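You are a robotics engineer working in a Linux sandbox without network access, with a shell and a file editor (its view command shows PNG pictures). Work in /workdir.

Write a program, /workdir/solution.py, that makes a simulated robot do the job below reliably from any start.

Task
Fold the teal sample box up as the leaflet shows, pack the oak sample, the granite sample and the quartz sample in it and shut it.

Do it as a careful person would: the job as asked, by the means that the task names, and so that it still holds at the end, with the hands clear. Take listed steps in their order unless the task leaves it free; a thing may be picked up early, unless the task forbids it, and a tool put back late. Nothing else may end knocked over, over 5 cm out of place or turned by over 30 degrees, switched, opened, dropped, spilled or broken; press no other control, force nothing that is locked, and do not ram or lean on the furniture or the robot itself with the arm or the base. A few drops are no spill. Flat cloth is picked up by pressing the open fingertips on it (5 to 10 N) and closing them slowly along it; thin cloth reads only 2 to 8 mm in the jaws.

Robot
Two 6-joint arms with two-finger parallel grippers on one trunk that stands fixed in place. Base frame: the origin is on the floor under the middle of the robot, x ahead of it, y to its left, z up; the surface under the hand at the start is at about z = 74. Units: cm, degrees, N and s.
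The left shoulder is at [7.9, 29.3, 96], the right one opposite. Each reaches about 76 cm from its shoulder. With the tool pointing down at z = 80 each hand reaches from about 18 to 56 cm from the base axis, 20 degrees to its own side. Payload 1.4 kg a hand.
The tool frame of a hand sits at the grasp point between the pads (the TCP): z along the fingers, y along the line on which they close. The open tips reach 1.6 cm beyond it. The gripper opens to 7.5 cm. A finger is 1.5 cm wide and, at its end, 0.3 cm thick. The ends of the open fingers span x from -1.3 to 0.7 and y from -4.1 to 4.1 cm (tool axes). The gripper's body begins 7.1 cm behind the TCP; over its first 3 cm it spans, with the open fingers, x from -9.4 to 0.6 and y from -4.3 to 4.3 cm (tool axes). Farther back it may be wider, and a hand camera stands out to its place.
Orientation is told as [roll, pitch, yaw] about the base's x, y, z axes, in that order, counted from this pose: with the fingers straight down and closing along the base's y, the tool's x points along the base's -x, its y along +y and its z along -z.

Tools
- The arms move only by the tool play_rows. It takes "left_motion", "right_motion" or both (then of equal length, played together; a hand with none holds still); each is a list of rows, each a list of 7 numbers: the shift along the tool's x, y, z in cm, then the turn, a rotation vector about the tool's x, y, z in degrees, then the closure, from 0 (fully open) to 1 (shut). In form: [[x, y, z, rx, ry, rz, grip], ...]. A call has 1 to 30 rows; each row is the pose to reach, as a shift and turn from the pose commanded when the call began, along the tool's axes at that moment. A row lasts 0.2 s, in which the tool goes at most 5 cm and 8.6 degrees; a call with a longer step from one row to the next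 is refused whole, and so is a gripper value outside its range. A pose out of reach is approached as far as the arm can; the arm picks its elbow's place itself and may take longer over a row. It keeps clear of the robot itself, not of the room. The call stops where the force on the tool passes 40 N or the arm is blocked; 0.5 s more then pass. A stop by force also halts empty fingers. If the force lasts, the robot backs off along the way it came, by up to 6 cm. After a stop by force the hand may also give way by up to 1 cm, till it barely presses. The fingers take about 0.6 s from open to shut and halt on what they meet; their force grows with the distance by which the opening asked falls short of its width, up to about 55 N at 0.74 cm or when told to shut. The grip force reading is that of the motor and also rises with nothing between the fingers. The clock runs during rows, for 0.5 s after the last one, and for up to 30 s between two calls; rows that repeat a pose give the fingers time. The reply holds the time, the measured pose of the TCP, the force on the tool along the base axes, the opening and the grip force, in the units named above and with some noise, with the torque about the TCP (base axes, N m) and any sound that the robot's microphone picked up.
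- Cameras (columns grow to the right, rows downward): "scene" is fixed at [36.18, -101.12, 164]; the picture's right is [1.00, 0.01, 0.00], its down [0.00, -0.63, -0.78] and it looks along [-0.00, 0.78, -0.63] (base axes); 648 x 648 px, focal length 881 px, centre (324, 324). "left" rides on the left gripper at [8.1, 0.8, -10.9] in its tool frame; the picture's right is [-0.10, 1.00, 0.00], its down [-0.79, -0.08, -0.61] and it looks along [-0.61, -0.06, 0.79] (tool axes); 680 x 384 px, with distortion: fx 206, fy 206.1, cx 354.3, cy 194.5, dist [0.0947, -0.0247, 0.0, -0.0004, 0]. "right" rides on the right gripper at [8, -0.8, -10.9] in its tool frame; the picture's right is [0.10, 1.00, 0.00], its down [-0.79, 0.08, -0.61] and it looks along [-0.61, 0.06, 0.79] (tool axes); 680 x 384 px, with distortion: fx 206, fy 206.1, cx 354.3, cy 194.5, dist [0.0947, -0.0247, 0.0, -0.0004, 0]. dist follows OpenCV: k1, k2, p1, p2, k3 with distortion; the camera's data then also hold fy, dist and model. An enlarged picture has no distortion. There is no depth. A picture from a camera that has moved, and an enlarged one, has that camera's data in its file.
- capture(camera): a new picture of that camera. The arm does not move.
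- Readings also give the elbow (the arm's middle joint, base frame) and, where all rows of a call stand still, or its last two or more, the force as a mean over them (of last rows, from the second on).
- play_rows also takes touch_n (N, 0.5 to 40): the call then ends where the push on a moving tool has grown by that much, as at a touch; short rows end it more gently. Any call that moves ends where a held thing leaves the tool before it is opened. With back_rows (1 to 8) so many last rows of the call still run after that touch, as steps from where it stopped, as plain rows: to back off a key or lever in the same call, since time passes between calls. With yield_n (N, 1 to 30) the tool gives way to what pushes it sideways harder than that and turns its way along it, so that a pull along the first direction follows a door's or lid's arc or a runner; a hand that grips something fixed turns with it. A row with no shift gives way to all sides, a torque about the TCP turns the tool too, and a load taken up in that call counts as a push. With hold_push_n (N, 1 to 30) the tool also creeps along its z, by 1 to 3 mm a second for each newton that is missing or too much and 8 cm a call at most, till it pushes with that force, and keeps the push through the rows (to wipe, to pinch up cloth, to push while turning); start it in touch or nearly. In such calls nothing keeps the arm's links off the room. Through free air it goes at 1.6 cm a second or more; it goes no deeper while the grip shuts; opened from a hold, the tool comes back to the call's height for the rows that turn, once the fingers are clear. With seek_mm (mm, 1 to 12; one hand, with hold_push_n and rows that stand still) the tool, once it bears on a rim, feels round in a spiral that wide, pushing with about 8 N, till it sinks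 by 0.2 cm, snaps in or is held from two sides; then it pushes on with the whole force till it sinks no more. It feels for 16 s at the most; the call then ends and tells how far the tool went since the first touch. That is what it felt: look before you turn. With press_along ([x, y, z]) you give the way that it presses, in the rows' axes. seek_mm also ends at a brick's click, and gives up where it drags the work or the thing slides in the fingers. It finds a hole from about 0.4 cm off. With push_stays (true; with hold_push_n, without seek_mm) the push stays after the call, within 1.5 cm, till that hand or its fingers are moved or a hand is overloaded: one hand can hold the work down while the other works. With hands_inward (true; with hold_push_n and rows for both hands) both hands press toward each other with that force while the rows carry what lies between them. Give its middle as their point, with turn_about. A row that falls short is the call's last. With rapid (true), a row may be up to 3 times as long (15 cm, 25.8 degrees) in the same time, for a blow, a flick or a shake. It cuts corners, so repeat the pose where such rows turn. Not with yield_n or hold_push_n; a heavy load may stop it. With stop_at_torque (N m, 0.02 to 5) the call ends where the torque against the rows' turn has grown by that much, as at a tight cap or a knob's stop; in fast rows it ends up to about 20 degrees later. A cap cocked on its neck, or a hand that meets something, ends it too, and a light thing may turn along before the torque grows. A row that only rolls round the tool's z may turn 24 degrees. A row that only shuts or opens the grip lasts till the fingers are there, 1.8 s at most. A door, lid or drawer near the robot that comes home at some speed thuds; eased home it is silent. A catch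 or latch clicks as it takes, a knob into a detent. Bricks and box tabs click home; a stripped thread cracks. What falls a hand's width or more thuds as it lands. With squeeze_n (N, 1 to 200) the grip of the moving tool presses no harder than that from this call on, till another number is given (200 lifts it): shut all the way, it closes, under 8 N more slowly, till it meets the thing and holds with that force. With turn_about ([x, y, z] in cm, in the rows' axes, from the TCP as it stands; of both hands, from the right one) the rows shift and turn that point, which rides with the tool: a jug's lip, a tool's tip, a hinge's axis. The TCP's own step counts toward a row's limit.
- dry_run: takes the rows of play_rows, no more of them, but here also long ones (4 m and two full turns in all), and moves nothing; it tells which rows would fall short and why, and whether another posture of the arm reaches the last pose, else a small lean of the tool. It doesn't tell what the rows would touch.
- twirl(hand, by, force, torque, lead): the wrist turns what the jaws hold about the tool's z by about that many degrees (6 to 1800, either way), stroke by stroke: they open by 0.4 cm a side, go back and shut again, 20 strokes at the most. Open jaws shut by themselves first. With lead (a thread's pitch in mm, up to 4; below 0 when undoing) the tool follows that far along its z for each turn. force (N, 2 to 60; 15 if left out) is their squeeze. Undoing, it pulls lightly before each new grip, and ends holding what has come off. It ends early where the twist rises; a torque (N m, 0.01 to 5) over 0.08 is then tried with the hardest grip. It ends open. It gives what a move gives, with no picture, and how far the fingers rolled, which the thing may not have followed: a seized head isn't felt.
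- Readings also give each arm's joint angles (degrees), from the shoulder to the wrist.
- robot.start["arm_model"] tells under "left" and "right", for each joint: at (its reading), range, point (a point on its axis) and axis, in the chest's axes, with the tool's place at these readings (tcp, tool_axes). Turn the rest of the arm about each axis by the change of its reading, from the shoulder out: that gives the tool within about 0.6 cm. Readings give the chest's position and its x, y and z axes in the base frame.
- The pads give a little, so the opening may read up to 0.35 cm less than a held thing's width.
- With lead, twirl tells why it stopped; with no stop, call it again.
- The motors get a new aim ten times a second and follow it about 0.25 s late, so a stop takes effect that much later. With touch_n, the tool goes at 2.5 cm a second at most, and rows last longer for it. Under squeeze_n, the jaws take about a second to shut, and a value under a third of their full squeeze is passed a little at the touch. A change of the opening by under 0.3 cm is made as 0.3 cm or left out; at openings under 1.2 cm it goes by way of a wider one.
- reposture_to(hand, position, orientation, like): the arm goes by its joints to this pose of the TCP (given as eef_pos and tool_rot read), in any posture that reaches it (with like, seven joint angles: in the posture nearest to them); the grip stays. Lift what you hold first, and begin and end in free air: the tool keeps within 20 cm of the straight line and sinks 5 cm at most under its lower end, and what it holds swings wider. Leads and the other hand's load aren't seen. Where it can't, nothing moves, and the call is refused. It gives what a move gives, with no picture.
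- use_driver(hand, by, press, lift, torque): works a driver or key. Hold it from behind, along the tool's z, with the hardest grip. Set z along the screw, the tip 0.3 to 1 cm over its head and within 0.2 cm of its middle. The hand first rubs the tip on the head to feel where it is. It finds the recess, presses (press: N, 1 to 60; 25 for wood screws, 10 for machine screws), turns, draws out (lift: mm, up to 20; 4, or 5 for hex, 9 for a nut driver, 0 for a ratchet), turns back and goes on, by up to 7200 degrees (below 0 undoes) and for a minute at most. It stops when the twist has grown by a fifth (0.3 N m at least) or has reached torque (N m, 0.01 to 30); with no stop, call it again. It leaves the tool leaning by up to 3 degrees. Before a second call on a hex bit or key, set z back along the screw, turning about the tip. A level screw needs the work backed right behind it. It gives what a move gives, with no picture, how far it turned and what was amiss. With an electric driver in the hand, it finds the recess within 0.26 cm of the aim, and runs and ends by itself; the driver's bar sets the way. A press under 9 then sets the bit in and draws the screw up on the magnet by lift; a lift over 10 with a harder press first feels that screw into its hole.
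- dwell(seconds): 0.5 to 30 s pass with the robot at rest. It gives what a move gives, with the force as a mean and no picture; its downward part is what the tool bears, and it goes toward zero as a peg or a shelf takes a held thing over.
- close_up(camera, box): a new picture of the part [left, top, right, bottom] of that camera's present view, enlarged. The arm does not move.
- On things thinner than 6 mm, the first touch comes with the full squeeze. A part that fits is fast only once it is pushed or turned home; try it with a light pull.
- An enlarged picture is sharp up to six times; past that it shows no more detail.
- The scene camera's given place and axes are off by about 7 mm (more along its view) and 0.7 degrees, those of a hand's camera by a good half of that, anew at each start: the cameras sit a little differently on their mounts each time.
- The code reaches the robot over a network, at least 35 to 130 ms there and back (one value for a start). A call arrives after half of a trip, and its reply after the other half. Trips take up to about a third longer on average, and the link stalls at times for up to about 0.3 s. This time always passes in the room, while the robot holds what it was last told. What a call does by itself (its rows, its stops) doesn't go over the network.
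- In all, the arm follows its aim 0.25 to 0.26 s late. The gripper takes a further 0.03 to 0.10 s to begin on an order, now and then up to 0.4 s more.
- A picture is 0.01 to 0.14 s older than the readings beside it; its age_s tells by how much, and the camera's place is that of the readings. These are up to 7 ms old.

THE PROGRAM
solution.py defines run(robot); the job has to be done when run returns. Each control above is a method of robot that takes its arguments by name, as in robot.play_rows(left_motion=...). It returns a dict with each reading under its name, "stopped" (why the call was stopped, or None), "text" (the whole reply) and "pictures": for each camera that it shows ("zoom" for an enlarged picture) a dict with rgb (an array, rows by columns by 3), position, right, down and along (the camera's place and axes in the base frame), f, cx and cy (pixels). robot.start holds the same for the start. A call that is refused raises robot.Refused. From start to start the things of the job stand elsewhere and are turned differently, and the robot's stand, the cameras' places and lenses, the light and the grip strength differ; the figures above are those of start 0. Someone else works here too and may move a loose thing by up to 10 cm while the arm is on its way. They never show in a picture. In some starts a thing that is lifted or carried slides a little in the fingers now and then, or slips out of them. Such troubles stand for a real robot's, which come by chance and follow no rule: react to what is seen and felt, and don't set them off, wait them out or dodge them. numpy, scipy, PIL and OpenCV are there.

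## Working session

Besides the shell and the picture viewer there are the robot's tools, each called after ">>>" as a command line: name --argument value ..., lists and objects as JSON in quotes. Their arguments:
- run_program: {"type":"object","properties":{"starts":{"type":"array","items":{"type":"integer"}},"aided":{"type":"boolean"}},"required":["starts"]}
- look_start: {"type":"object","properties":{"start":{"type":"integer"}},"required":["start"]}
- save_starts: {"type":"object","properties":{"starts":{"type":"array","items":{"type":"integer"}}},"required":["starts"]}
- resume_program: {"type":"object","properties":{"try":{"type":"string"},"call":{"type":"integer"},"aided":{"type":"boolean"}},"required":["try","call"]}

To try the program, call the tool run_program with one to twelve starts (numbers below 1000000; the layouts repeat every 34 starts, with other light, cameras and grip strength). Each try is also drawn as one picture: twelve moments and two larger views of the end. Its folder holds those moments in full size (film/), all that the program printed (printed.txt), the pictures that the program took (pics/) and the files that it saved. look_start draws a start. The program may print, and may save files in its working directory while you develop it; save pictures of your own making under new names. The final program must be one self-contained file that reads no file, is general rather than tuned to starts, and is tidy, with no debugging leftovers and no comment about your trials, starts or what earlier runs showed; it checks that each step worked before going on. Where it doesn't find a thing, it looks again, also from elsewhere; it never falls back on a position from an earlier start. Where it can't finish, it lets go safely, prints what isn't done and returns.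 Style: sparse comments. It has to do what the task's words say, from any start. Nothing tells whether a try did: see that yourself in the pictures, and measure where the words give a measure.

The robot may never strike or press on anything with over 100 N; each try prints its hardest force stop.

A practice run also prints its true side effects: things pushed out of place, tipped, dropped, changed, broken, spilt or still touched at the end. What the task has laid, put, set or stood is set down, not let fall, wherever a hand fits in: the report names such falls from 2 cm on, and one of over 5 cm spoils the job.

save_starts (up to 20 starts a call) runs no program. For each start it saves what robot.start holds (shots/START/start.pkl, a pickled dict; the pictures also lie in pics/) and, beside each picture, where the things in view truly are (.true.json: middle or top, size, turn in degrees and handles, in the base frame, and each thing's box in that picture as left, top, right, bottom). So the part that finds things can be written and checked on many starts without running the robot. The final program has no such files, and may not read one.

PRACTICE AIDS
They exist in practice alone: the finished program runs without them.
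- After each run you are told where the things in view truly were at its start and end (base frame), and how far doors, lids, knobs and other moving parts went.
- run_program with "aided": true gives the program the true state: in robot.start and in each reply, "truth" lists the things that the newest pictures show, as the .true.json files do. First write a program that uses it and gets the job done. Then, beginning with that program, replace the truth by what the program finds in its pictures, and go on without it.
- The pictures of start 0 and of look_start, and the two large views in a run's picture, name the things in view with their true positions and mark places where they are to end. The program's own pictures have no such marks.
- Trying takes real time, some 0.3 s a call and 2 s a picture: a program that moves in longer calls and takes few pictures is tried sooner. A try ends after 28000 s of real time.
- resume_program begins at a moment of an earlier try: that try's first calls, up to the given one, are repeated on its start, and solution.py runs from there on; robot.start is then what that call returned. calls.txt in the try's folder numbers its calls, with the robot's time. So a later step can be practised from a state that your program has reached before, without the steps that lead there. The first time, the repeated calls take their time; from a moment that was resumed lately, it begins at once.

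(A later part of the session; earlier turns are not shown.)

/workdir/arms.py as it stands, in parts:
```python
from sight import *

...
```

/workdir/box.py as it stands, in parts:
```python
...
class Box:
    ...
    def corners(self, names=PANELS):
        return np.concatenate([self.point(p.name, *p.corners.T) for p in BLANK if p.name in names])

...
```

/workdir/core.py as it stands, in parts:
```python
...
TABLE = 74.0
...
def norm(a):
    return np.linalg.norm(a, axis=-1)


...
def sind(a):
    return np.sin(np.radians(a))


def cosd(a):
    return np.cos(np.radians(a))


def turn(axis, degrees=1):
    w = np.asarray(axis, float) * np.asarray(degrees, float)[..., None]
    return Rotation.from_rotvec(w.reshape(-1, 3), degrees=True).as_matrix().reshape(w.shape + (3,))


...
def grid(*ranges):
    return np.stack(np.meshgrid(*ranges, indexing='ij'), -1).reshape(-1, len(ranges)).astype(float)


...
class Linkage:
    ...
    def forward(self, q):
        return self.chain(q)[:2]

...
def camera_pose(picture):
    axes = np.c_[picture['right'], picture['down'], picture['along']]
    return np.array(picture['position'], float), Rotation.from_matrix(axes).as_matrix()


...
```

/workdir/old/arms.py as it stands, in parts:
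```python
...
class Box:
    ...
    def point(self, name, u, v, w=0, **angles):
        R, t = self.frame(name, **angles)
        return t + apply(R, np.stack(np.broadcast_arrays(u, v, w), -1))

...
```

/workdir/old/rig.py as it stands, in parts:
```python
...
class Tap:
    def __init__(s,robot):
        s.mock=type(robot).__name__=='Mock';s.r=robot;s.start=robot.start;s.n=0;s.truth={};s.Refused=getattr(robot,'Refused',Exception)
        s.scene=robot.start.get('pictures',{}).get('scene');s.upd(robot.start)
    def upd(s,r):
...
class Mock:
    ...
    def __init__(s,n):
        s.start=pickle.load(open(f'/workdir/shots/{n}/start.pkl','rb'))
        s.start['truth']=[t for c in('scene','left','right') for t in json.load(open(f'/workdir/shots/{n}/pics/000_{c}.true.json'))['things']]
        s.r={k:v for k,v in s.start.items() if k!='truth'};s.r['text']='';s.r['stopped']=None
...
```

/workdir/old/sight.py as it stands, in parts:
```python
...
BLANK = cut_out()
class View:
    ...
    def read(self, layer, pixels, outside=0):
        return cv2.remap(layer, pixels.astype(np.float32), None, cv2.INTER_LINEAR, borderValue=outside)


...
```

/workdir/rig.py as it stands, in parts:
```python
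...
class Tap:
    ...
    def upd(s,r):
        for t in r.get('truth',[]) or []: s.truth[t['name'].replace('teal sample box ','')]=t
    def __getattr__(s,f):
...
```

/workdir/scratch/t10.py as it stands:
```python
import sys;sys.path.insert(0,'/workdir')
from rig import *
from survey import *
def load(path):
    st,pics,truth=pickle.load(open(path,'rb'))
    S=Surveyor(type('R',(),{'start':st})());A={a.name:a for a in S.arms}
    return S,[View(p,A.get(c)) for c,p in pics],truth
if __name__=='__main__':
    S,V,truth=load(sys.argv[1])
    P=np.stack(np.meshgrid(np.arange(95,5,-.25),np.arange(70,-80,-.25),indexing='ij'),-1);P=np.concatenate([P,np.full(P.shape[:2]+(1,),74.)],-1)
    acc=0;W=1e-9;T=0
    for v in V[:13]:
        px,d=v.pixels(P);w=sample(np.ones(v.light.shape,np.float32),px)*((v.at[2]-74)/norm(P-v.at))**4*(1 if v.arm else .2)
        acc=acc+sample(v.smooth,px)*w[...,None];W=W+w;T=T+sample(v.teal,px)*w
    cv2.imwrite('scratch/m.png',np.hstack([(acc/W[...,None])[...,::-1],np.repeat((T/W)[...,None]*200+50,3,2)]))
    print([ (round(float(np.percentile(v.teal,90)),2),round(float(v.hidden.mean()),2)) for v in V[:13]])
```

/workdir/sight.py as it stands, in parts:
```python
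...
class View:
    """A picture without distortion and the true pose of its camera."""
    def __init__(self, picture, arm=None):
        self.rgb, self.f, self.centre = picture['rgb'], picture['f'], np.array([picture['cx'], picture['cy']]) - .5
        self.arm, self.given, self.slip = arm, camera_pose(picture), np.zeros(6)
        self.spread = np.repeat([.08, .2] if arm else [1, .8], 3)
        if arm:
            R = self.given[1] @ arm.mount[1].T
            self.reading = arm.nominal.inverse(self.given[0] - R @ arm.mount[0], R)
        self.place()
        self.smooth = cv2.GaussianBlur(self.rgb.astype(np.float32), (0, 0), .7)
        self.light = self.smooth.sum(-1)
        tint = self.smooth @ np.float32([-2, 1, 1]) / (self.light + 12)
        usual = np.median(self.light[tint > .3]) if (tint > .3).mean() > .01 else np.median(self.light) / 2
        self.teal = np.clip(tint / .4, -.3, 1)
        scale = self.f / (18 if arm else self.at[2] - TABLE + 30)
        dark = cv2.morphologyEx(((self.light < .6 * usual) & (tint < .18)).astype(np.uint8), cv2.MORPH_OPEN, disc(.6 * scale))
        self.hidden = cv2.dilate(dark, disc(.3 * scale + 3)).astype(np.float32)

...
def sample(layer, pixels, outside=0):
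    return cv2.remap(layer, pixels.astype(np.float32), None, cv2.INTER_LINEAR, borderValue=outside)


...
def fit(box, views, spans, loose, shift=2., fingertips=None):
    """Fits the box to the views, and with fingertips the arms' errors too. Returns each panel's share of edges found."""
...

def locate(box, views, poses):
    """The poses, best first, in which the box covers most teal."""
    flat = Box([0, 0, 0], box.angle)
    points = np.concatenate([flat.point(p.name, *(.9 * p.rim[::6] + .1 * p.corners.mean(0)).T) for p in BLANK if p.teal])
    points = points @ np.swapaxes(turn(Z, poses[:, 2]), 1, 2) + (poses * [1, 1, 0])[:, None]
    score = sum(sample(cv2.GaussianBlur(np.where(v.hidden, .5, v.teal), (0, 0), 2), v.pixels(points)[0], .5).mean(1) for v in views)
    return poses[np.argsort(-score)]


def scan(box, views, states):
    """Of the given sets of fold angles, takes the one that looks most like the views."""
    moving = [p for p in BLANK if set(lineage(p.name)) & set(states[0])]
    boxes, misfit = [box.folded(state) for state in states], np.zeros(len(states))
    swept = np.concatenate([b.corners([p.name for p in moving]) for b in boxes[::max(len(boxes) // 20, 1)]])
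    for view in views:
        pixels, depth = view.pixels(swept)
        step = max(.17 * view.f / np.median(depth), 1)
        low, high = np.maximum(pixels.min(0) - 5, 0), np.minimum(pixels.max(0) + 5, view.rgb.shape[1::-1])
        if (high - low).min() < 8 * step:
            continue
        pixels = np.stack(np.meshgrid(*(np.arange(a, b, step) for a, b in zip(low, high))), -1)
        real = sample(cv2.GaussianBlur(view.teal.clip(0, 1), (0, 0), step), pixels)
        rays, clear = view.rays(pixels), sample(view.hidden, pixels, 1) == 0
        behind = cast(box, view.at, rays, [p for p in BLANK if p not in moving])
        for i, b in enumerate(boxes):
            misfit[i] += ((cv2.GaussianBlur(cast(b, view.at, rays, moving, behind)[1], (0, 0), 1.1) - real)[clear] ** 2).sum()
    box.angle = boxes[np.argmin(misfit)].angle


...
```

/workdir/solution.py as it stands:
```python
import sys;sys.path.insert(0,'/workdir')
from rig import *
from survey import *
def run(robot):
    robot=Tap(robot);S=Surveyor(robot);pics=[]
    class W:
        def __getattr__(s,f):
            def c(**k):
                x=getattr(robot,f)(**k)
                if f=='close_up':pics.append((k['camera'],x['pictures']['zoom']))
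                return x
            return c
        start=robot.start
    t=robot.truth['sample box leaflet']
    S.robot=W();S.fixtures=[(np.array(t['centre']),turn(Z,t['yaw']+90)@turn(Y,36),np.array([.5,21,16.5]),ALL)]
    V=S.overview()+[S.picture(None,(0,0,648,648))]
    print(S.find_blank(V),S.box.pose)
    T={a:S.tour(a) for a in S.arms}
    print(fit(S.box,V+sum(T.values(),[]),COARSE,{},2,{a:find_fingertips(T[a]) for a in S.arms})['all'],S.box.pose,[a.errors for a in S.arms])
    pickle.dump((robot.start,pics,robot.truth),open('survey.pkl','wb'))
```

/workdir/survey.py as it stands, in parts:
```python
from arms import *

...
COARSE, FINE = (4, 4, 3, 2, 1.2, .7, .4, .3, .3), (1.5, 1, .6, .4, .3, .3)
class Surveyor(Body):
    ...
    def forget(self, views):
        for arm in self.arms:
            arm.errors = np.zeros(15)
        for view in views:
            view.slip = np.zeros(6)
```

View /workdir/scratch/m.png

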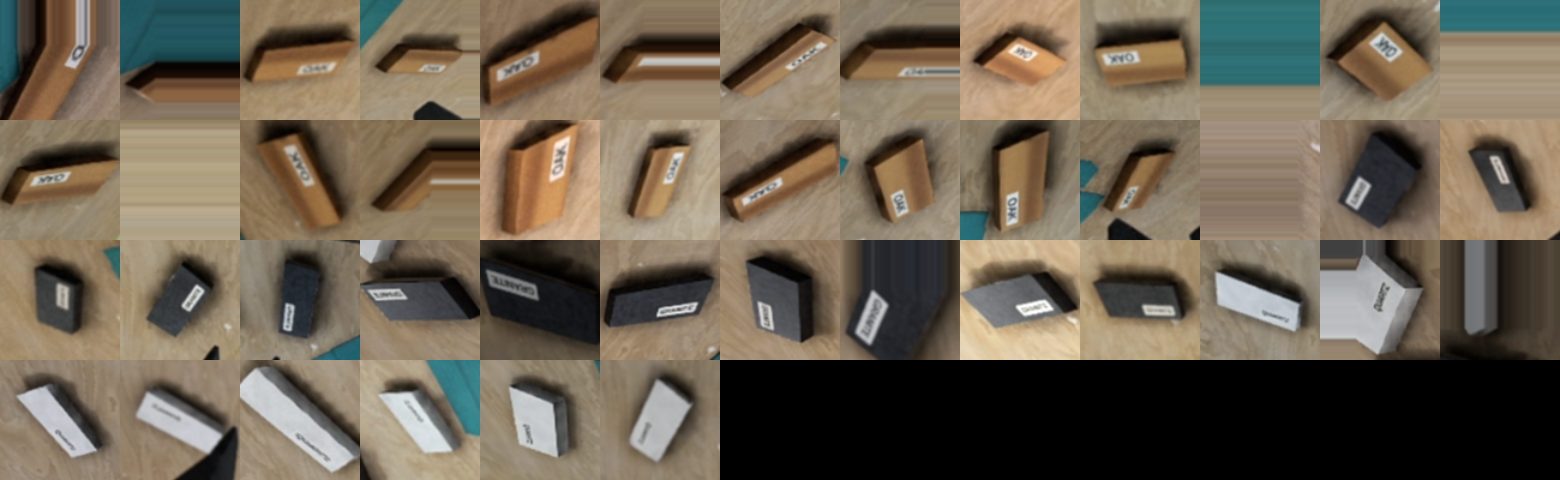

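```bash
cd /workdir && python - <<'E'
s=open('sight.py').read()
a=s.index("def locate(");b=s.index("def scan(")
s=s[:a]+s[b:]
s=s.replace("""        self.arm, self.given, self.slip = arm, camera_pose(picture), np.zeros(6)
""","""        self.arm, self.given, self.slip, self.width = arm, camera_pose(picture), np.zeros(6), arm and arm.width
""")
open('sight.py','w').write(s)
E
cat > room.py <<'E'
from sight import *

# ---- Seeing the table and what lies on it

SAMPLES = 'oak', 'granite', 'quartz'
SAMPLE = np.array([5, 2.3, 1])
LEAFLET_LEAN, LEAFLET = 36, np.array([.4, 21, 16.4])
FINGER_HULL = np.array([(x, y, z) for x, z, thick in ((1, 2, .6), (-1, 2, .6), (1, -5.2, 2.8), (-10, -4.5, 2)) for y in (-.3, thick)])


def ramp(value, low, high):
    return np.clip((value - low) / (high - low), 0, 1).astype(np.float32)


def table_colour(views):
    pixels = np.concatenate([view.smooth[::4, ::4].reshape(-1, 3) for view in views]) + 4
    r, g, b = np.log(pixels).T
    return np.median(pixels[(r - b > .12) & (np.abs(g - (r + b) / 2) < .12) & (g > np.percentile(g, 25))], 0)


def materials(view):
    """How much each pixel of a hand's picture looks like each material."""
    if not hasattr(view, 'materials'):
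        r, g, b = np.log((view.smooth + 4) / view.arm.table_colour).transpose(2, 0, 1)
        teal = ramp(view.teal, .4, .8)
        plain = ramp(np.abs(g - (r + b) / 2), .25, .15) * (1 - teal)
        oak, grey, bright = ramp(r - b, .18, .35) * plain, ramp(b - r, .12, .24) * plain, ramp(g, -.3, .1)
        clear = np.ones_like(teal)
        p, R = view.arm.forward(view.reading + view.arm.offset)
        for side in (1, -1):
            outline = view.pixels(p + (FINGER_HULL + Y * view.width / 2) * [1, side, 1] @ R.T)[0]
            cv2.fillConvexPoly(clear, cv2.convexHull(outline.astype(np.int32)), 0)
        view.materials = dict(teal=teal, oak=oak, grey=grey, granite=grey * (1 - bright), quartz=grey * bright,
                              table=plain - oak - grey, clear=clear)
    return view.materials


def evidence(views, material, points, unseen=.3):
    """How much the points look like a material, judged mostly by the steep views."""
    total, weight = .005 * unseen, .005
    for view in views:
        pixels, layers = view.pixels(points)[0], materials(view)
        share = sample(layers['clear'], pixels) * ((view.at[2] - points[..., 2]) / norm(points - view.at)) ** 4
        total, weight = total + share * sample(layers[material], pixels), weight + share
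    return total / weight


def placed(points, poses):
    poses = np.asarray(poses, float)
    return points @ np.swapaxes(turn(Z, poses[..., 2]), -1, -2) + (poses * [1, 1, 0])[..., None, :]


def rectangle(half_length, half_width, height, count=7):
    s, t = np.linspace(-1, 1, count), np.linspace(-.6, .6, count // 2)
    return np.c_[np.r_[grid(s, (-1, 1)), grid((-1, 1), t)] * [half_length, half_width], np.full(2 * len(s) + 2 * len(t), TABLE + height)]


def search(views, pattern, poses, step, turning):
    """The pose in which a pattern of (weight, material, points) fits the views best, and its score."""
    def scores(poses):
        return sum(weight * evidence(views, material, placed(points, poses)).mean(-1) for weight, material, points in pattern)
    found, near = [], grid(*[(-1, -.5, 0, .5, 1)] * 3) * [1, 1, turning]
    for pose in poses[np.argsort(-scores(poses))[:3]]:
        for size in step * .55 ** np.arange(5):
            score = scores(pose + size * near)
            pose = pose + size * near[score >= score.max() - 1e-3].mean(0)
        found.append((score.max(), pose))
    return max(found, key=lambda f: f[0])


def find_sample(views, name, poses, step=2, foot=0):
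    top, around = rectangle(4.75, 2.05, foot + 2), rectangle(7, 4.3, foot + 1)
    pattern = [(.6, name, top), (.3, name, rectangle(3, 1, foot + 2, 5)), (.3, 'oak' if name == 'oak' else 'grey', top - 1.8 * Z),
               (-.5, name, rectangle(5.6, 2.9, foot + 2)), (.4, 'table', around), (.4, 'teal', around)]
    return search(views, pattern, poses, step, 10)


def find_leaflet(views):
    """The middle of its foot and the way it leans."""
    face = lambda up, across: grid(up, across) @ [[sind(LEAFLET_LEAN), 0, cosd(LEAFLET_LEAN)], Y] + TABLE * Z
    foot, ends = np.linspace(-20, 20, 13), (.5, 1.5, 2.5, 4)
    pattern = [(1, 'grey', face([.7], foot)), (-1, 'grey', face([0], foot) - 1.2 * X), (.5, 'grey', face(ends, (-20.3, 20.3))),
               (-.5, 'grey', face(ends, (-22, 22))), (-1, 'table', face((3, 7, 11), foot[1::2]))]
    return search(views, pattern, grid(np.arange(40, 90, 1.5), np.arange(-40, 41, 4), np.arange(-32, 33, 4)), 3, 2)


def find_table_edge(views):
    x = np.arange(16, 46, .5)
    points = grid(x, np.arange(-44, 45, 2), [TABLE]).reshape(len(x), -1, 3)
    votes = (evidence(views, 'table', points, 0) - evidence(views, 'grey', points, 0)).mean(1)
    return x[np.argmin(np.cumsum(votes) - votes)] - .25


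def find_box(views, box, poses):
    still = Box([0, 0, 0], box.angle)
    points = np.concatenate([still.point(p.name, *(.85 * p.rim[::14] + .15 * p.corners.mean(0)).T) for p in BLANK if p.teal])
    return search(views, [(1, 'teal', points)], poses, 3, 4)
E
cat > scratch/t12.py <<'E'
import sys;sys.path.insert(0,'/workdir');sys.path.insert(0,'/workdir/scratch')
from t10 import *
from room import *
for path in sys.argv[1:]:
    S,V,truth=load(path);H=V[:12]
    for a in S.arms:a.table_colour=table_colour([v for v in H if v.arm is a])
    t=time.time();print('leaflet',find_leaflet(H),'edge',find_table_edge(H),round(time.time()-t,1))
    for n in SAMPLES:
        t=time.time();print(n,find_sample(H,n,grid(np.arange(17,79,2),np.arange(-66,63,2),np.arange(0,180,30))),truth.get(n+' sample',{}).get('centre'),truth.get(n+' sample',{}).get('yaw'),round(time.time()-t,1))
    for y in(0,180):
        t=time.time();s,p=find_box(H,S.box,grid(np.arange(22,62,3),np.arange(-36,37,3),np.arange(-90,90,12)+y));b=Box(p);S.forget(V);print(s,p,fit(b,V[:13],COARSE,{},4,dict.fromkeys(S.arms,()))['all'],b.pose,round(time.time()-t,1))
E
sed -i 's/^from arms import \*/from room import */' survey.py; sed -i 's/^from sight import \*/from room import */' arms.py; sed -i 's/^from room import \*/from arms import */' survey.py; python scratch/t12.py runs/062_start17/survey.pkl
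```

```text
leaflet (np.float64(1.4319339433634202), array([47.8, -1.2, -7.8])) edge 15.75 0.9
oak (np.float64(1.4877897747321018), array([31.4, 30.1, 91.9])) [33.2, 30.7, 75.0] -88.0 1.4
granite (np.float64(1.3597679755508734), array([ 34.1, -54.6,  -1.7])) [33.9, -54.9, 75.0] 175.0 1.4
quartz (np.float64(1.491703499266425), array([ 55.1, -50.2,  98.3])) [54.7, -50.4, 75.0] 96.0 1.3
0.7949714896645643 [ 19.2 -13.6 -31.4] 0.17992578499383527 [ 23.8 -14.4 -14.7] 1.2
0.75921011397439 [ 24.2  -4.1 142.3] 0.7266796229570899 [ 29.9  -0.5 166.8] 1.2
```

```bash
cd /workdir && cat > scratch/t13.py <<'E'
import sys;sys.path.insert(0,'/workdir');sys.path.insert(0,'/workdir/scratch')
from t10 import *
S,V,truth=load(sys.argv[1]);H=V[:12]
for a in S.arms:a.table_colour=table_colour([v for v in H if v.arm is a])
still=Box([0,0,0]);points = np.concatenate([still.point(p.name, *(.85 * p.rim[::14] + .15 * p.corners.mean(0)).T) for p in BLANK if p.teal])
print(len(points),points[:5],evidence(H,'teal',placed(points,[[30,-.3,167]])))
E
python scratch/t13.py runs/062_start17/survey.pkl
```

```text
59 [[  8.2  -6.7  74.3]
 [  8.3 -12.5  74.3]
 [ -8.3 -11.1  74.3]
 [  8.3  -8.8  74. ]
 [  8.  -13.6  74.3]] [[1.  1.  1.  1.  1.  0.  0.  0.1 1.  0.  0.1 1.  1.  1.  1.  0.3 1.  1.  0.1 1.  0.8 0.  0.  1.  1.  1.  1.  1.  1.  0.  1.  0.  0.  1.  1.  1.  1.  0.  0.  0.  0.  0.8 1.  1.  1.  1.  0.  1.  1.  1.  0.3 0.3 0.3 0.3
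  1.  0.  0.  0.  0. ]]
```

```bash
cd /workdir && cat >> scratch/t13.py <<'E'
P=grid(np.arange(95,5,-.25),np.arange(70,-80,-.25),[74]).reshape(360,600,3)
im=np.dstack([evidence(H,k,P,0) for k in('teal','grey','oak')])*255;im=np.ascontiguousarray(im.astype(np.uint8))
for p in placed(points,[30,-.3,167]):cv2.circle(im,(int((70-p[1])*4),int((95-p[0])*4)),2,(255,255,255),-1)
cv2.imwrite('scratch/m.png',cv2.resize(im,None,fx=1.5,fy=1.5))
E
python scratch/t13.py runs/062_start17/survey.pkl >/dev/null
```

```text
(no output)
```

View /workdir/scratch/m.png

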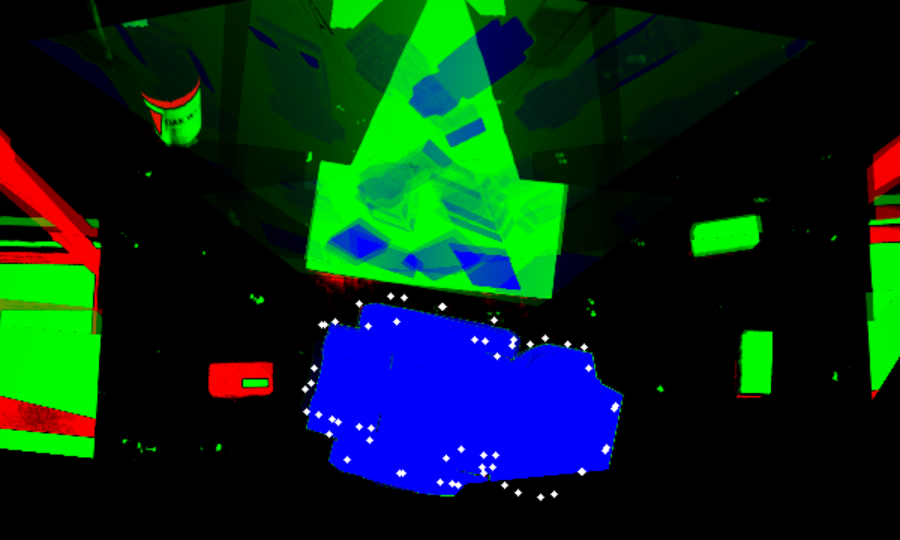

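```bash
cd /workdir && python - <<'E'
s=open('room.py').read()
a=s.index("def find_box(")
s=s[:a]+'''def find_box(views, box, poses):
    still, spots = Box([0, 0, 0], box.angle), grid(np.arange(-13, 14, 3.25), np.arange(-17, 32, 3), [0])
    points = np.concatenate([still.point(p.name, *spots[(spots @ p.normals.T < p.offsets).all(1)].T) for p in BLANK if p.teal])
    return search(views, [(1, 'teal', points)], poses, 3, 4)
'''
open('room.py','w').write(s)
E
python scratch/t12.py runs/062_start17/survey.pkl | tail -2
```

```text
0.9462751390269086 [ 26.  -13.5 -12.9] 0.18263003122191854 [ 24.1 -15.  -13.2] 1.6
0.9542954652310427 [ 27.9  -0.6 167.3] 0.7289633142975509 [ 30.1  -0.3 166.8] 1.6
```

```bash
cd /workdir && cat > tools/worlds.py <<'E'
"""dev: leaflet + table edge + truth of all 34 layouts from the start pictures -> scratch/worlds.pkl"""
import sys;sys.path.insert(0,'/workdir')
from rig import *
import room
W={};ims=[]
for n in range(34):
    st=pickle.load(open(f'shots/{n}/start.pkl','rb'));V=[]
    for c in('left','right'):
        a=Arm(c,st);p=dict(st['pictures'][c]);K=np.array([[p['f'],0,p['cx']-.5],[0,p['f'],p['cy']-.5],[0,0,1]])
        p['rgb']=cv2.undistort(p['rgb'],K,np.array(p['dist'],float));v=View(p,a);a.table_colour=table_colour([v]);materials(v)['clear'][230:]=0;V.append(v)
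    v=View(st['pictures']['scene']);v.arm=type('A',(),dict(table_colour=table_colour([v]),offset=0,forward=lambda s,q:(np.array([0,0,-999.]),np.eye(3))))();v.reading=0;v.width=1
    m=materials(v);m['clear'][:]=1-v.hidden;V.append(v)
    T={t['name']:t for c in('scene','left','right') for t in json.load(open(f'shots/{n}/pics/000_{c}.true.json'))['things']}
    sc,leaf=find_leaflet(V);edge=find_table_edge(V);b=T['teal sample box']
    W[n]=dict(leaflet=leaf,edge=edge,box=np.array([*b['centre'][:2],b['yaw']]),samples={k:np.array([*T[k+' sample']['centre'][:2],T[k+' sample']['yaw']]) for k in SAMPLES if k+' sample' in T})
    print(n,'%.2f'%sc,leaf,edge,W[n]['box'],*W[n]['samples'].values())
    P=grid(np.arange(95,5,-.6),np.arange(75,-75,-.6),[74]).reshape(150,250,3);acc=0;wt=1e-9
    for v in V:
        px=v.pixels(P)[0];w=sample(materials(v)['clear'],px)*((v.at[2]-74)/norm(P-v.at))**4;acc=acc+sample(v.smooth,px)*w[...,None];wt=wt+w
    im=np.ascontiguousarray((acc/wt[...,None]).astype(np.uint8));f=lambda p:(int((75-p[1])/.6),int((95-p[0])/.6))
    e=placed(np.array([[0,-21,0],[0,21,0.]]),leaf);cv2.line(im,f(e[0]),f(e[1]),(255,0,0));cv2.line(im,f([edge,70]),f([edge,-70]),(0,0,255));cv2.putText(im,str(n),(2,14),0,.5,(255,255,0));ims.append(im)
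pickle.dump(W,open('scratch/worlds.pkl','wb'))
ims+=[0*ims[0]]*2;cv2.imwrite('scratch/m.png',np.vstack([np.hstack(ims[i:i+6]) for i in range(0,36,6)])[...,::-1])
E
python -W ignore tools/worlds.py
```

```text
0 1.30 [57.  10.8 23.2] 15.75 [34.8  3.  23. ] [ 28.7  38.4 162. ] [ 32.6 -36.1 -40. ] [  52.7  -23.9 -162. ]
1 1.29 [ 67.8 -13.4  15.3] 24.25 [ 42.2 -12.4  -3. ] [39.4 25.2 -3. ] [  36.8  -53.4 -172. ] [ 55.3 -40.5   8. ]
2 1.15 [62.4  5.9  3.6] 24.75 [38.   2.9  4. ] [39.7 46.  92. ] [ 36.8 -26.3 143. ] [ 57.8 -21.  -96. ]
3 1.16 [ 74.4   2.3 -12.5] 30.75 [ 49.7  -4.2 133. ] [ 54.8  38.9 132. ] [  45.7  -36.6 -163. ] [ 61.7 -31.1  11. ]
4 0.99 [71.9  3.5 -5.4] 24.75 [ 48.4 -12.3  34. ] [55.4 32.4 36. ] [ 33.1 -32.4  -8. ] [ 35.2 -47.4  74. ]
5 1.32 [58.5 -9.4 16.2] 16.25 [36.   3.3 34. ] [  51.1   39.6 -116. ] [ 28.7 -29.3 -96. ] [ 19.8 -26.9 119. ]
6 1.13 [72.2  0.8 -8.2] 24.75 [ 46.3   7.2 150. ] [ 53.1  34.3 -52. ] [  56.  -32. -168.] [ 44.4 -48.7  25. ]
7 1.18 [69.8 12.4  0.7] 29.25 [ 47.2   0.7 -18. ] [ 56.5  40.4 -35. ] [ 37.6 -31.6  99. ] [ 53.9 -32.9 -89. ]
8 1.08 [65.9  2.  -8.6] 20.75 [39.7 -6.2 19. ] [42.5 39.8 29. ] [ 29.1 -35.7 -39. ] [  47.7  -37.5 -124. ]
9 1.12 [67.2 -5.  -2.8] 18.75 [42.9  0.2 -9. ] [ 58.1  39.3 -45. ] [ 32.7 -28.3  98. ] [ 56.2 -25.7 171. ]
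10 0.97 [78.6  5.4 -3.5] 28.75 [ 50.1   4.7 176. ] [ 66.2  42.7 101. ] [  37.7  -41.6 -104. ] [  61.4  -46.9 -101. ]
11 0.79 [66.8  1.4  1.3] 20.75 [  45.3   16.1 -174. ] [ 32.9  43.7 -72. ] [ 41.8 -29.2 147. ] [  53.2  -27.2 -108. ]
12 1.19 [73.5  3.1 -6.4] 25.75 [39.9 -2.2 18. ] [ 51.5  46.5 150. ] [ 34.1 -27.1 104. ] [ 49.4 -31.  142. ]
13 1.12 [ 64.2 -11.9   1.8] 19.25 [ 39.  -11.9  25. ] [40.9 43.6 87. ] [ 32.7 -35.4 109. ] [ 44. -39.  43.]
14 0.96 [ 61.8 -11.5 -10. ] 19.25 [39.2 -9.9 37. ] [ 44.4  34.4 -52. ] [ 27.1 -37.8  59. ] [ 46.  -37.7 -18. ]
15 1.22 [ 68.7  12.8 -13.9] 24.75 [47.   0.3 -7. ] [ 48.   42.8 -56. ] [  40.5  -28.5 -171. ] [ 57.1 -25.8 -97. ]
16 0.96 [52.9 15.1 -0.3] 16.75 [32.9 -4.4 28. ] [  41.3   51.5 -118. ] [ 28.7 -37.5 168. ] [ 51.9 -32.2 145. ]
17 1.42 [48.1 -1.1 -7.8] 17.75 [ 30.   -0.3 167. ] [ 33.2  30.7 -88. ] [ 33.9 -54.9 175. ] [ 54.7 -50.4  96. ]
18 1.12 [74.  11.8 -3.5] 29.75 [46.4  4.6 -8. ] [ 68.5  42.4 -97. ] [ 42.6 -19.9 170. ] [ 70.6 -18.6 112. ]
19 1.17 [69.   4.2 -2.8] 25.25 [ 50.7   2.1 162. ] [ 45.9  46.1 139. ] [ 33.  -31.9  62. ] [ 49.4 -35.3 166. ]
20 1.22 [ 74.2 -14.4 -10.2] 34.25 [ 50.4 -12.8 -34. ] [46.7 26.6 48. ] [ 49.9 -46.5  25. ] [ 64.9 -45.1  69. ]
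21 1.01 [ 70.5 -33.1  30.9] 24.75 [43.5 -8.  24. ] [  37.3   40.2 -126. ] [  34.6  -34.2 -137. ] [  52.7  -39.2 -148. ]
22 0.80 [63.6 -1.4  6.9] 19.75 [ 38.4 -24.   30. ] [ 37.8  37.8 -88. ] [ 26.9 -52.1 -59. ] [ 50.  -55.7 -60. ]
23 1.26 [67.1  5.4 -1.4] 30.25 [45.7 -8.3 -2. ] [ 53.2  36.6 139. ] [ 41.7 -32.    4. ] [ 52.2 -43.9  14. ]
24 1.12 [66.2 -9.1  8.5] 19.25 [  41.5    0.4 -156. ] [ 52.5  29.4 -62. ] [ 27.5 -24.9  69. ] [ 32.3 -49.3  33. ]
25 1.07 [60.  -2.5  8.8] 15.75 [ 43.9  -6.8 176. ] [  32.9   24.1 -172. ] [ 25.8 -47.2 180. ] [  39.5  -45.6 -164. ]
26 0.96 [59.1 12.9  4.1] 15.75 [  33.8    8.7 -161. ] [  32.2   44.6 -156. ] [ 25.8 -29.2  36. ] [  57.9  -36.2 -156. ]
27 1.26 [ 74.9 -20.    9. ] 29.75 [ 49.2 -20.6  21. ] [  49.8   27.8 -109. ] [ 40.7 -44.2 -21. ] [ 56.4 -46.5 145. ]
28 0.75 [71.6 10.9  0.3] 21.75 [ 37.1  21.5 172. ] [ 38.3  50.3 178. ] [ 43.2 -34.5 154. ] [ 37.  -16.1 177. ]
29 1.03 [ 70.5   6.9 -12.5] 24.75 [ 46.1  -9.8 -14. ] [ 47.7  45.4 122. ] [ 42.4 -41.3  18. ] [  56.4  -30.9 -170. ]
30 1.16 [75.5 -3.4  9.8] 29.25 [50.4  7.5 14. ] [ 38.5  47.4 -53. ] [ 36.9 -26.4 -96. ] [  66.6  -29.9 -113. ]
31 1.20 [54.4 15.1 -2.9] 16.25 [ 36.3   2.2 -10. ] [37.4 42.3 37. ] [ 28.  -35.6 117. ] [  53.   -28.5 -123. ]
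32 1.02 [ 66.8  -0.4 -13.3] 25.75 [ 46.3   7.2 176. ] [35.4 28.4 15. ] [  36.2  -40.9 -177. ] [ 52.  -33.8 -48. ]
33 0.77 [60.3 -3.5  1.9] 20.25 [ 36.9 -10.  -10. ] [47.9 33.3 55. ] [  48.9  -33.5 -146. ] [ 32.6 -38.5 -34. ]
```

View /workdir/scratch/m.png

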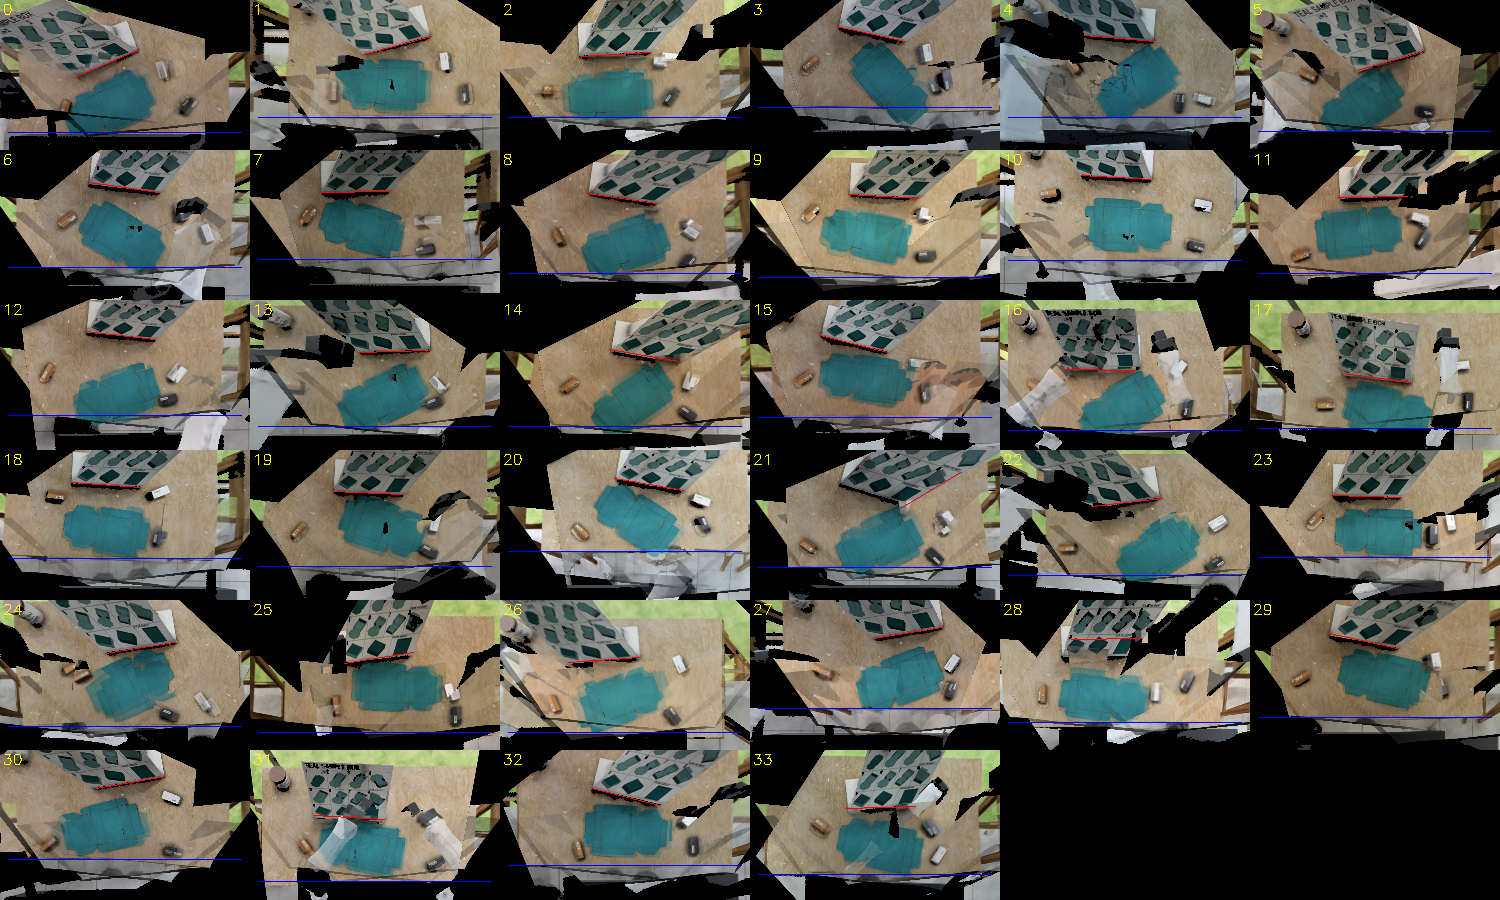

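```bash
cd /workdir && python - <<'E'
import pickle,numpy as np
W=pickle.load(open('scratch/worlds.pkl','rb'));W[21]['leaflet']=np.array([69.,6,-25]);W[28]['leaflet']=np.array([61.5,10,0]);pickle.dump(W,open('scratch/worlds.pkl','wb'))
E
for n in 047 048 049 053 054; do echo "== $n"; tail -n +3 runs/${n}_start2/solution.py | cut -c1-330; done; grep -v '^  pic' runs/049_start2/printed.txt | cut -c1-170 | head -70
```

```text
== 047
def run(robot):
    robot=Tap(robot);j=Job(robot);b=j.box;A=j.arms
    adopt(robot,j,163,(37.8,1.9,3),{'left side':89,'right side':90,'left front ear':90,'right front ear':90,'front wall':90,'wall top':73,'inner wall':106,'left back ear':-35,'right back ear':-22})
    for h in HANDS:A.play({h:[A.raised(h,A.q[h],5)]},rest=0)
    for h in HANDS:j.park(h);tell(A,h,'park')
    robot.sync(b);robot.save('f0',j)
    h='right';H,e,n,m=b.crease('front wall');nu=np.degrees(np.arctan2(n[1],n[0]));R=turn(Z,nu+180)@DOWN
    hit=[]
    for v in(-8.4,-7.9,-7.4,-6.9,-6.4):
        P=b.point('floor',0,v,5.2);j.go(h,reach(h,P+Z,R),.4);A.settle(h,reach(h,P+Z,R),.15)
        A.play({h:[loaded(h,reach(h,P,R),P,-Z*8)]},speed=1);tell(A,h,'v %.1f %s'%(v,P))
        if A.force(h)[2]>3:hit.append(v)
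        A.play({h:[reach(h,P+Z,R)]},rest=0)
    robot.sync(b);v=np.mean(hit or [-7.5])+.1;P=b.point('floor',0,v,5.2);j.go(h,reach(h,P+Z,R),.4);A.settle(h,reach(h,P+Z,R),.15)
    for F in(10,20,30,38,44,50):
        ok=A.play({h:[loaded(h,reach(h,P,R),P,-Z*F)]},speed=.7);tell(A,h,'F %d'%F);robot.sync(b,10,H)
        if not ok:break
    A.play({h:[reach(h,P+Z*3,R)]});robot.sync(b,10,H)
== 048
def run(robot):
    robot=Tap(robot);j=Job(robot);b=j.box;A=j.arms
    adopt(robot,j,209,(37.7,1.5,3),{'left side':90,'right side':90,'left front ear':90,'right front ear':90,'front wall':90,'wall top':90,'inner wall':90,'left back ear':-35,'right back ear':-22})
    for h in HANDS:j.park(h)
    fl=lambda us,vs:[b.point('floor',u,v,.15) for u in us for v in vs]
    j.ear('right back ear',155,fl((-4,0,4),(-3,1)),dwell=25)
    j.shift((39,2,-25))
    robot.save('g1',j)
    j.ear('left back ear',155,fl((-4,0,4),(-3,1)),times=3)
    robot.save('g2',j)
== 049
def run(robot):
    robot=Tap(robot);j=Job(robot);robot.load('g2',j);b=j.box;A=j.arms
    fl=lambda us,vs:[b.point('floor',u,v,.15) for u in us for v in vs]
    j.shift((33.5,-7,-22))
    for p in('left lid wing','right lid wing','lid flap'):
        j.crease(p,a=2,top=45,spots=(-1,1),N=20,Fz=27)
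        if robot.mock:b.angle[p]=20
    robot.save('g3',j)
    k=dict(spots=(-2,0,2),more=(1,1.2,1.5),hold=16)
    j.sweep('left lid wing',168,fl((2,6),(15,19)),k=.004,dwell=2,**k)
    j.sweep('right lid wing',168,fl((-2,-6),(15,19)),k=.004,dwell=2,**k)
    robot.save('g4',j)
    j.sweep('lid flap',170,fl((-4,0,4),(15,18)),k=.005,dwell=15,**k)
    robot.save('g5',j)
== 053
def run(robot):
    robot=Tap(robot);j=Job(robot);robot.load('g4',j);b=j.box;A=j.arms
    fl=lambda us,vs:[b.point('floor',u,v,.15) for u in us for v in vs]
    j.sweep('lid flap',125,fl((-4,0,4),(15,18)),k=.005,spots=(-2,0,2),more=(1,1.2,1.5),hold=16)
    j.shift((38,-2,-5))
    j.pack('oak sample',-5.5,.3,90);j.pack('granite sample',0,.3,90);j.pack('quartz sample',5.5,.3,90)
    j.lift([b.point('floor',0,v,2.15) for v in(-2,0)],60)
    if robot.mock:b.angle.update({'back wall':8,'lid':5})
    robot.save('h1',j)
    j.shut()
== 054
def run(robot):
    robot=Tap(robot);j=Job(robot);robot.load('h1',j);b=j.box;A=j.arms
    j.shut()
shift left side right margin 2.5
257 grip r tip [31.   9.6 76.6] rpy [-1. -0. 67.] F [-0.1 -0.3  0.4] w 0.22 31.8
crease left lid wing left flip 1 phi 0.0 margin 2.6
270 cop -0.2 r -2.7 l tip [27.9 17.8 73.5] rpy [ 1. -2. 68.] F [ 0.9  1.3 28.1] w 7.47 0.1
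271 clamp l tip [28.4 17.5 73.5] rpy [-0. -2. 68.] F [ 0.6  0.8 26. ] w 4.06 16.6
272 rolled l tip [29.8 17.  75.7] rpy [43. -0. 68.] F [ 0.   3.  30.2] w 3.75 14.5
crease right lid wing left flip 1 phi 0.0 margin 2.7
286 cop -3.7 r -3.8 l tip [50.1 10.4 74. ] rpy [  -4.   -0. -112.] F [-0.3  0.2 27.1] w 7.47 0.2
287 clamp l tip [49.8 10.5 74. ] rpy [  -4.   -0. -112.] F [-1.2  0.3 27.7] w 6.2 16.2
  !! 288 ['stopped in row 5 (left hand): the arm was blocked (hand on something outside); the commanded pose is now the measured one'] stopped in row 5 (left hand): the a
288 rolled l tip [49.9 10.7 75.5] rpy [  27.   -0. -112.] F [0.9 0.4 0. ] w 4.96 0.0
crease lid flap left flip 1 phi 0.0 margin 2.7
301 cop -1.7 r -0.0 l tip [41.7 22.7 74. ] rpy [ -0.   1. -21.] F [ 0.4  0.2 26.5] w 7.47 0.0
302 clamp l tip [41.6 22.5 74. ] rpy [ -1.   1. -21.] F [-0.9  0.3 25.9] w 5.89 16.5
303 rolled l tip [41.6 21.7 75.6] rpy [ 29.   1. -21.] F [-0.4  1.8 28.3] w 5.27 10.4
CHECKPOINT g3 call 309
sweep left lid wing
 pair left [25.6 18.4 74.1] [ 0.  0. 80.] margin 1.7 holder [44.4  9.1 74.3] [ 15.   0. -30.] 1.9
311 hold r tip [43.6  7.8 73.7] rpy [ 12.  -0. -30.] F [-0.2 -1.  15.9] w 0.0 38.8
313 down l tip [25.9 18.4 74. ] rpy [-1.  0. 80.] F [-0.2 -0.2  0.6] w 0.0 41.7
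314 168 want [33.7 15.4 75.2] [-1.1  0.4 13.9] l tip [33.6 15.6 74.5] rpy [-0. -0. 80.] F [ 0.3 -0.7  4.1] w 0.0 41.8
sweep right lid wing
 pair left [53.6  7.8 74.1] [-3. -8. 80.] margin 1.8 holder [35.6  8.2 74.3] [-15.   0. 120.] 2.0
323 hold r tip [34.6  7.3 74. ] rpy [-12.   0. 120.] F [-1.3 -0.6 17.4] w 0.0 39.3
326 down l tip [54.   7.7 74.7] rpy [-3. -7. 80.] F [ 0.1 -0.   0.4] w 0.0 41.5
327 168 want [45.5 10.9 75.2] [ 1.1 -0.4 13.9] l tip [45.6 11.1 74.3] rpy [-2. -8. 80.] F [ 3.1  0.  11.6] w 0.0 41.4
CHECKPOINT g4 call 334
sweep lid flap
 pair left [44.3 25.2 74.1] [-12.  10.  39.] margin 2.5 holder [37.5  7.5 74.3] [0. 0. 0.] 2.0
336 hold r tip [37.2  6.9 74.1] rpy [-2.  1.  0.] F [-0.9 -0.9 15.2] w 0.0 39.0
339 down l tip [44.7 25.2 74.3] rpy [-13.  10.  39.] F [0.7 0.2 0.6] w 0.0 41.6
340 170 want [41.2 17.2 75.1] [ 0.4  1.2 17.8] l tip [40.7 17.8 74.2] rpy [-10.  10.  39.] F [ 1.   1.2 15.1] w 0.0 41.8
CHECKPOINT g5 call 347
```

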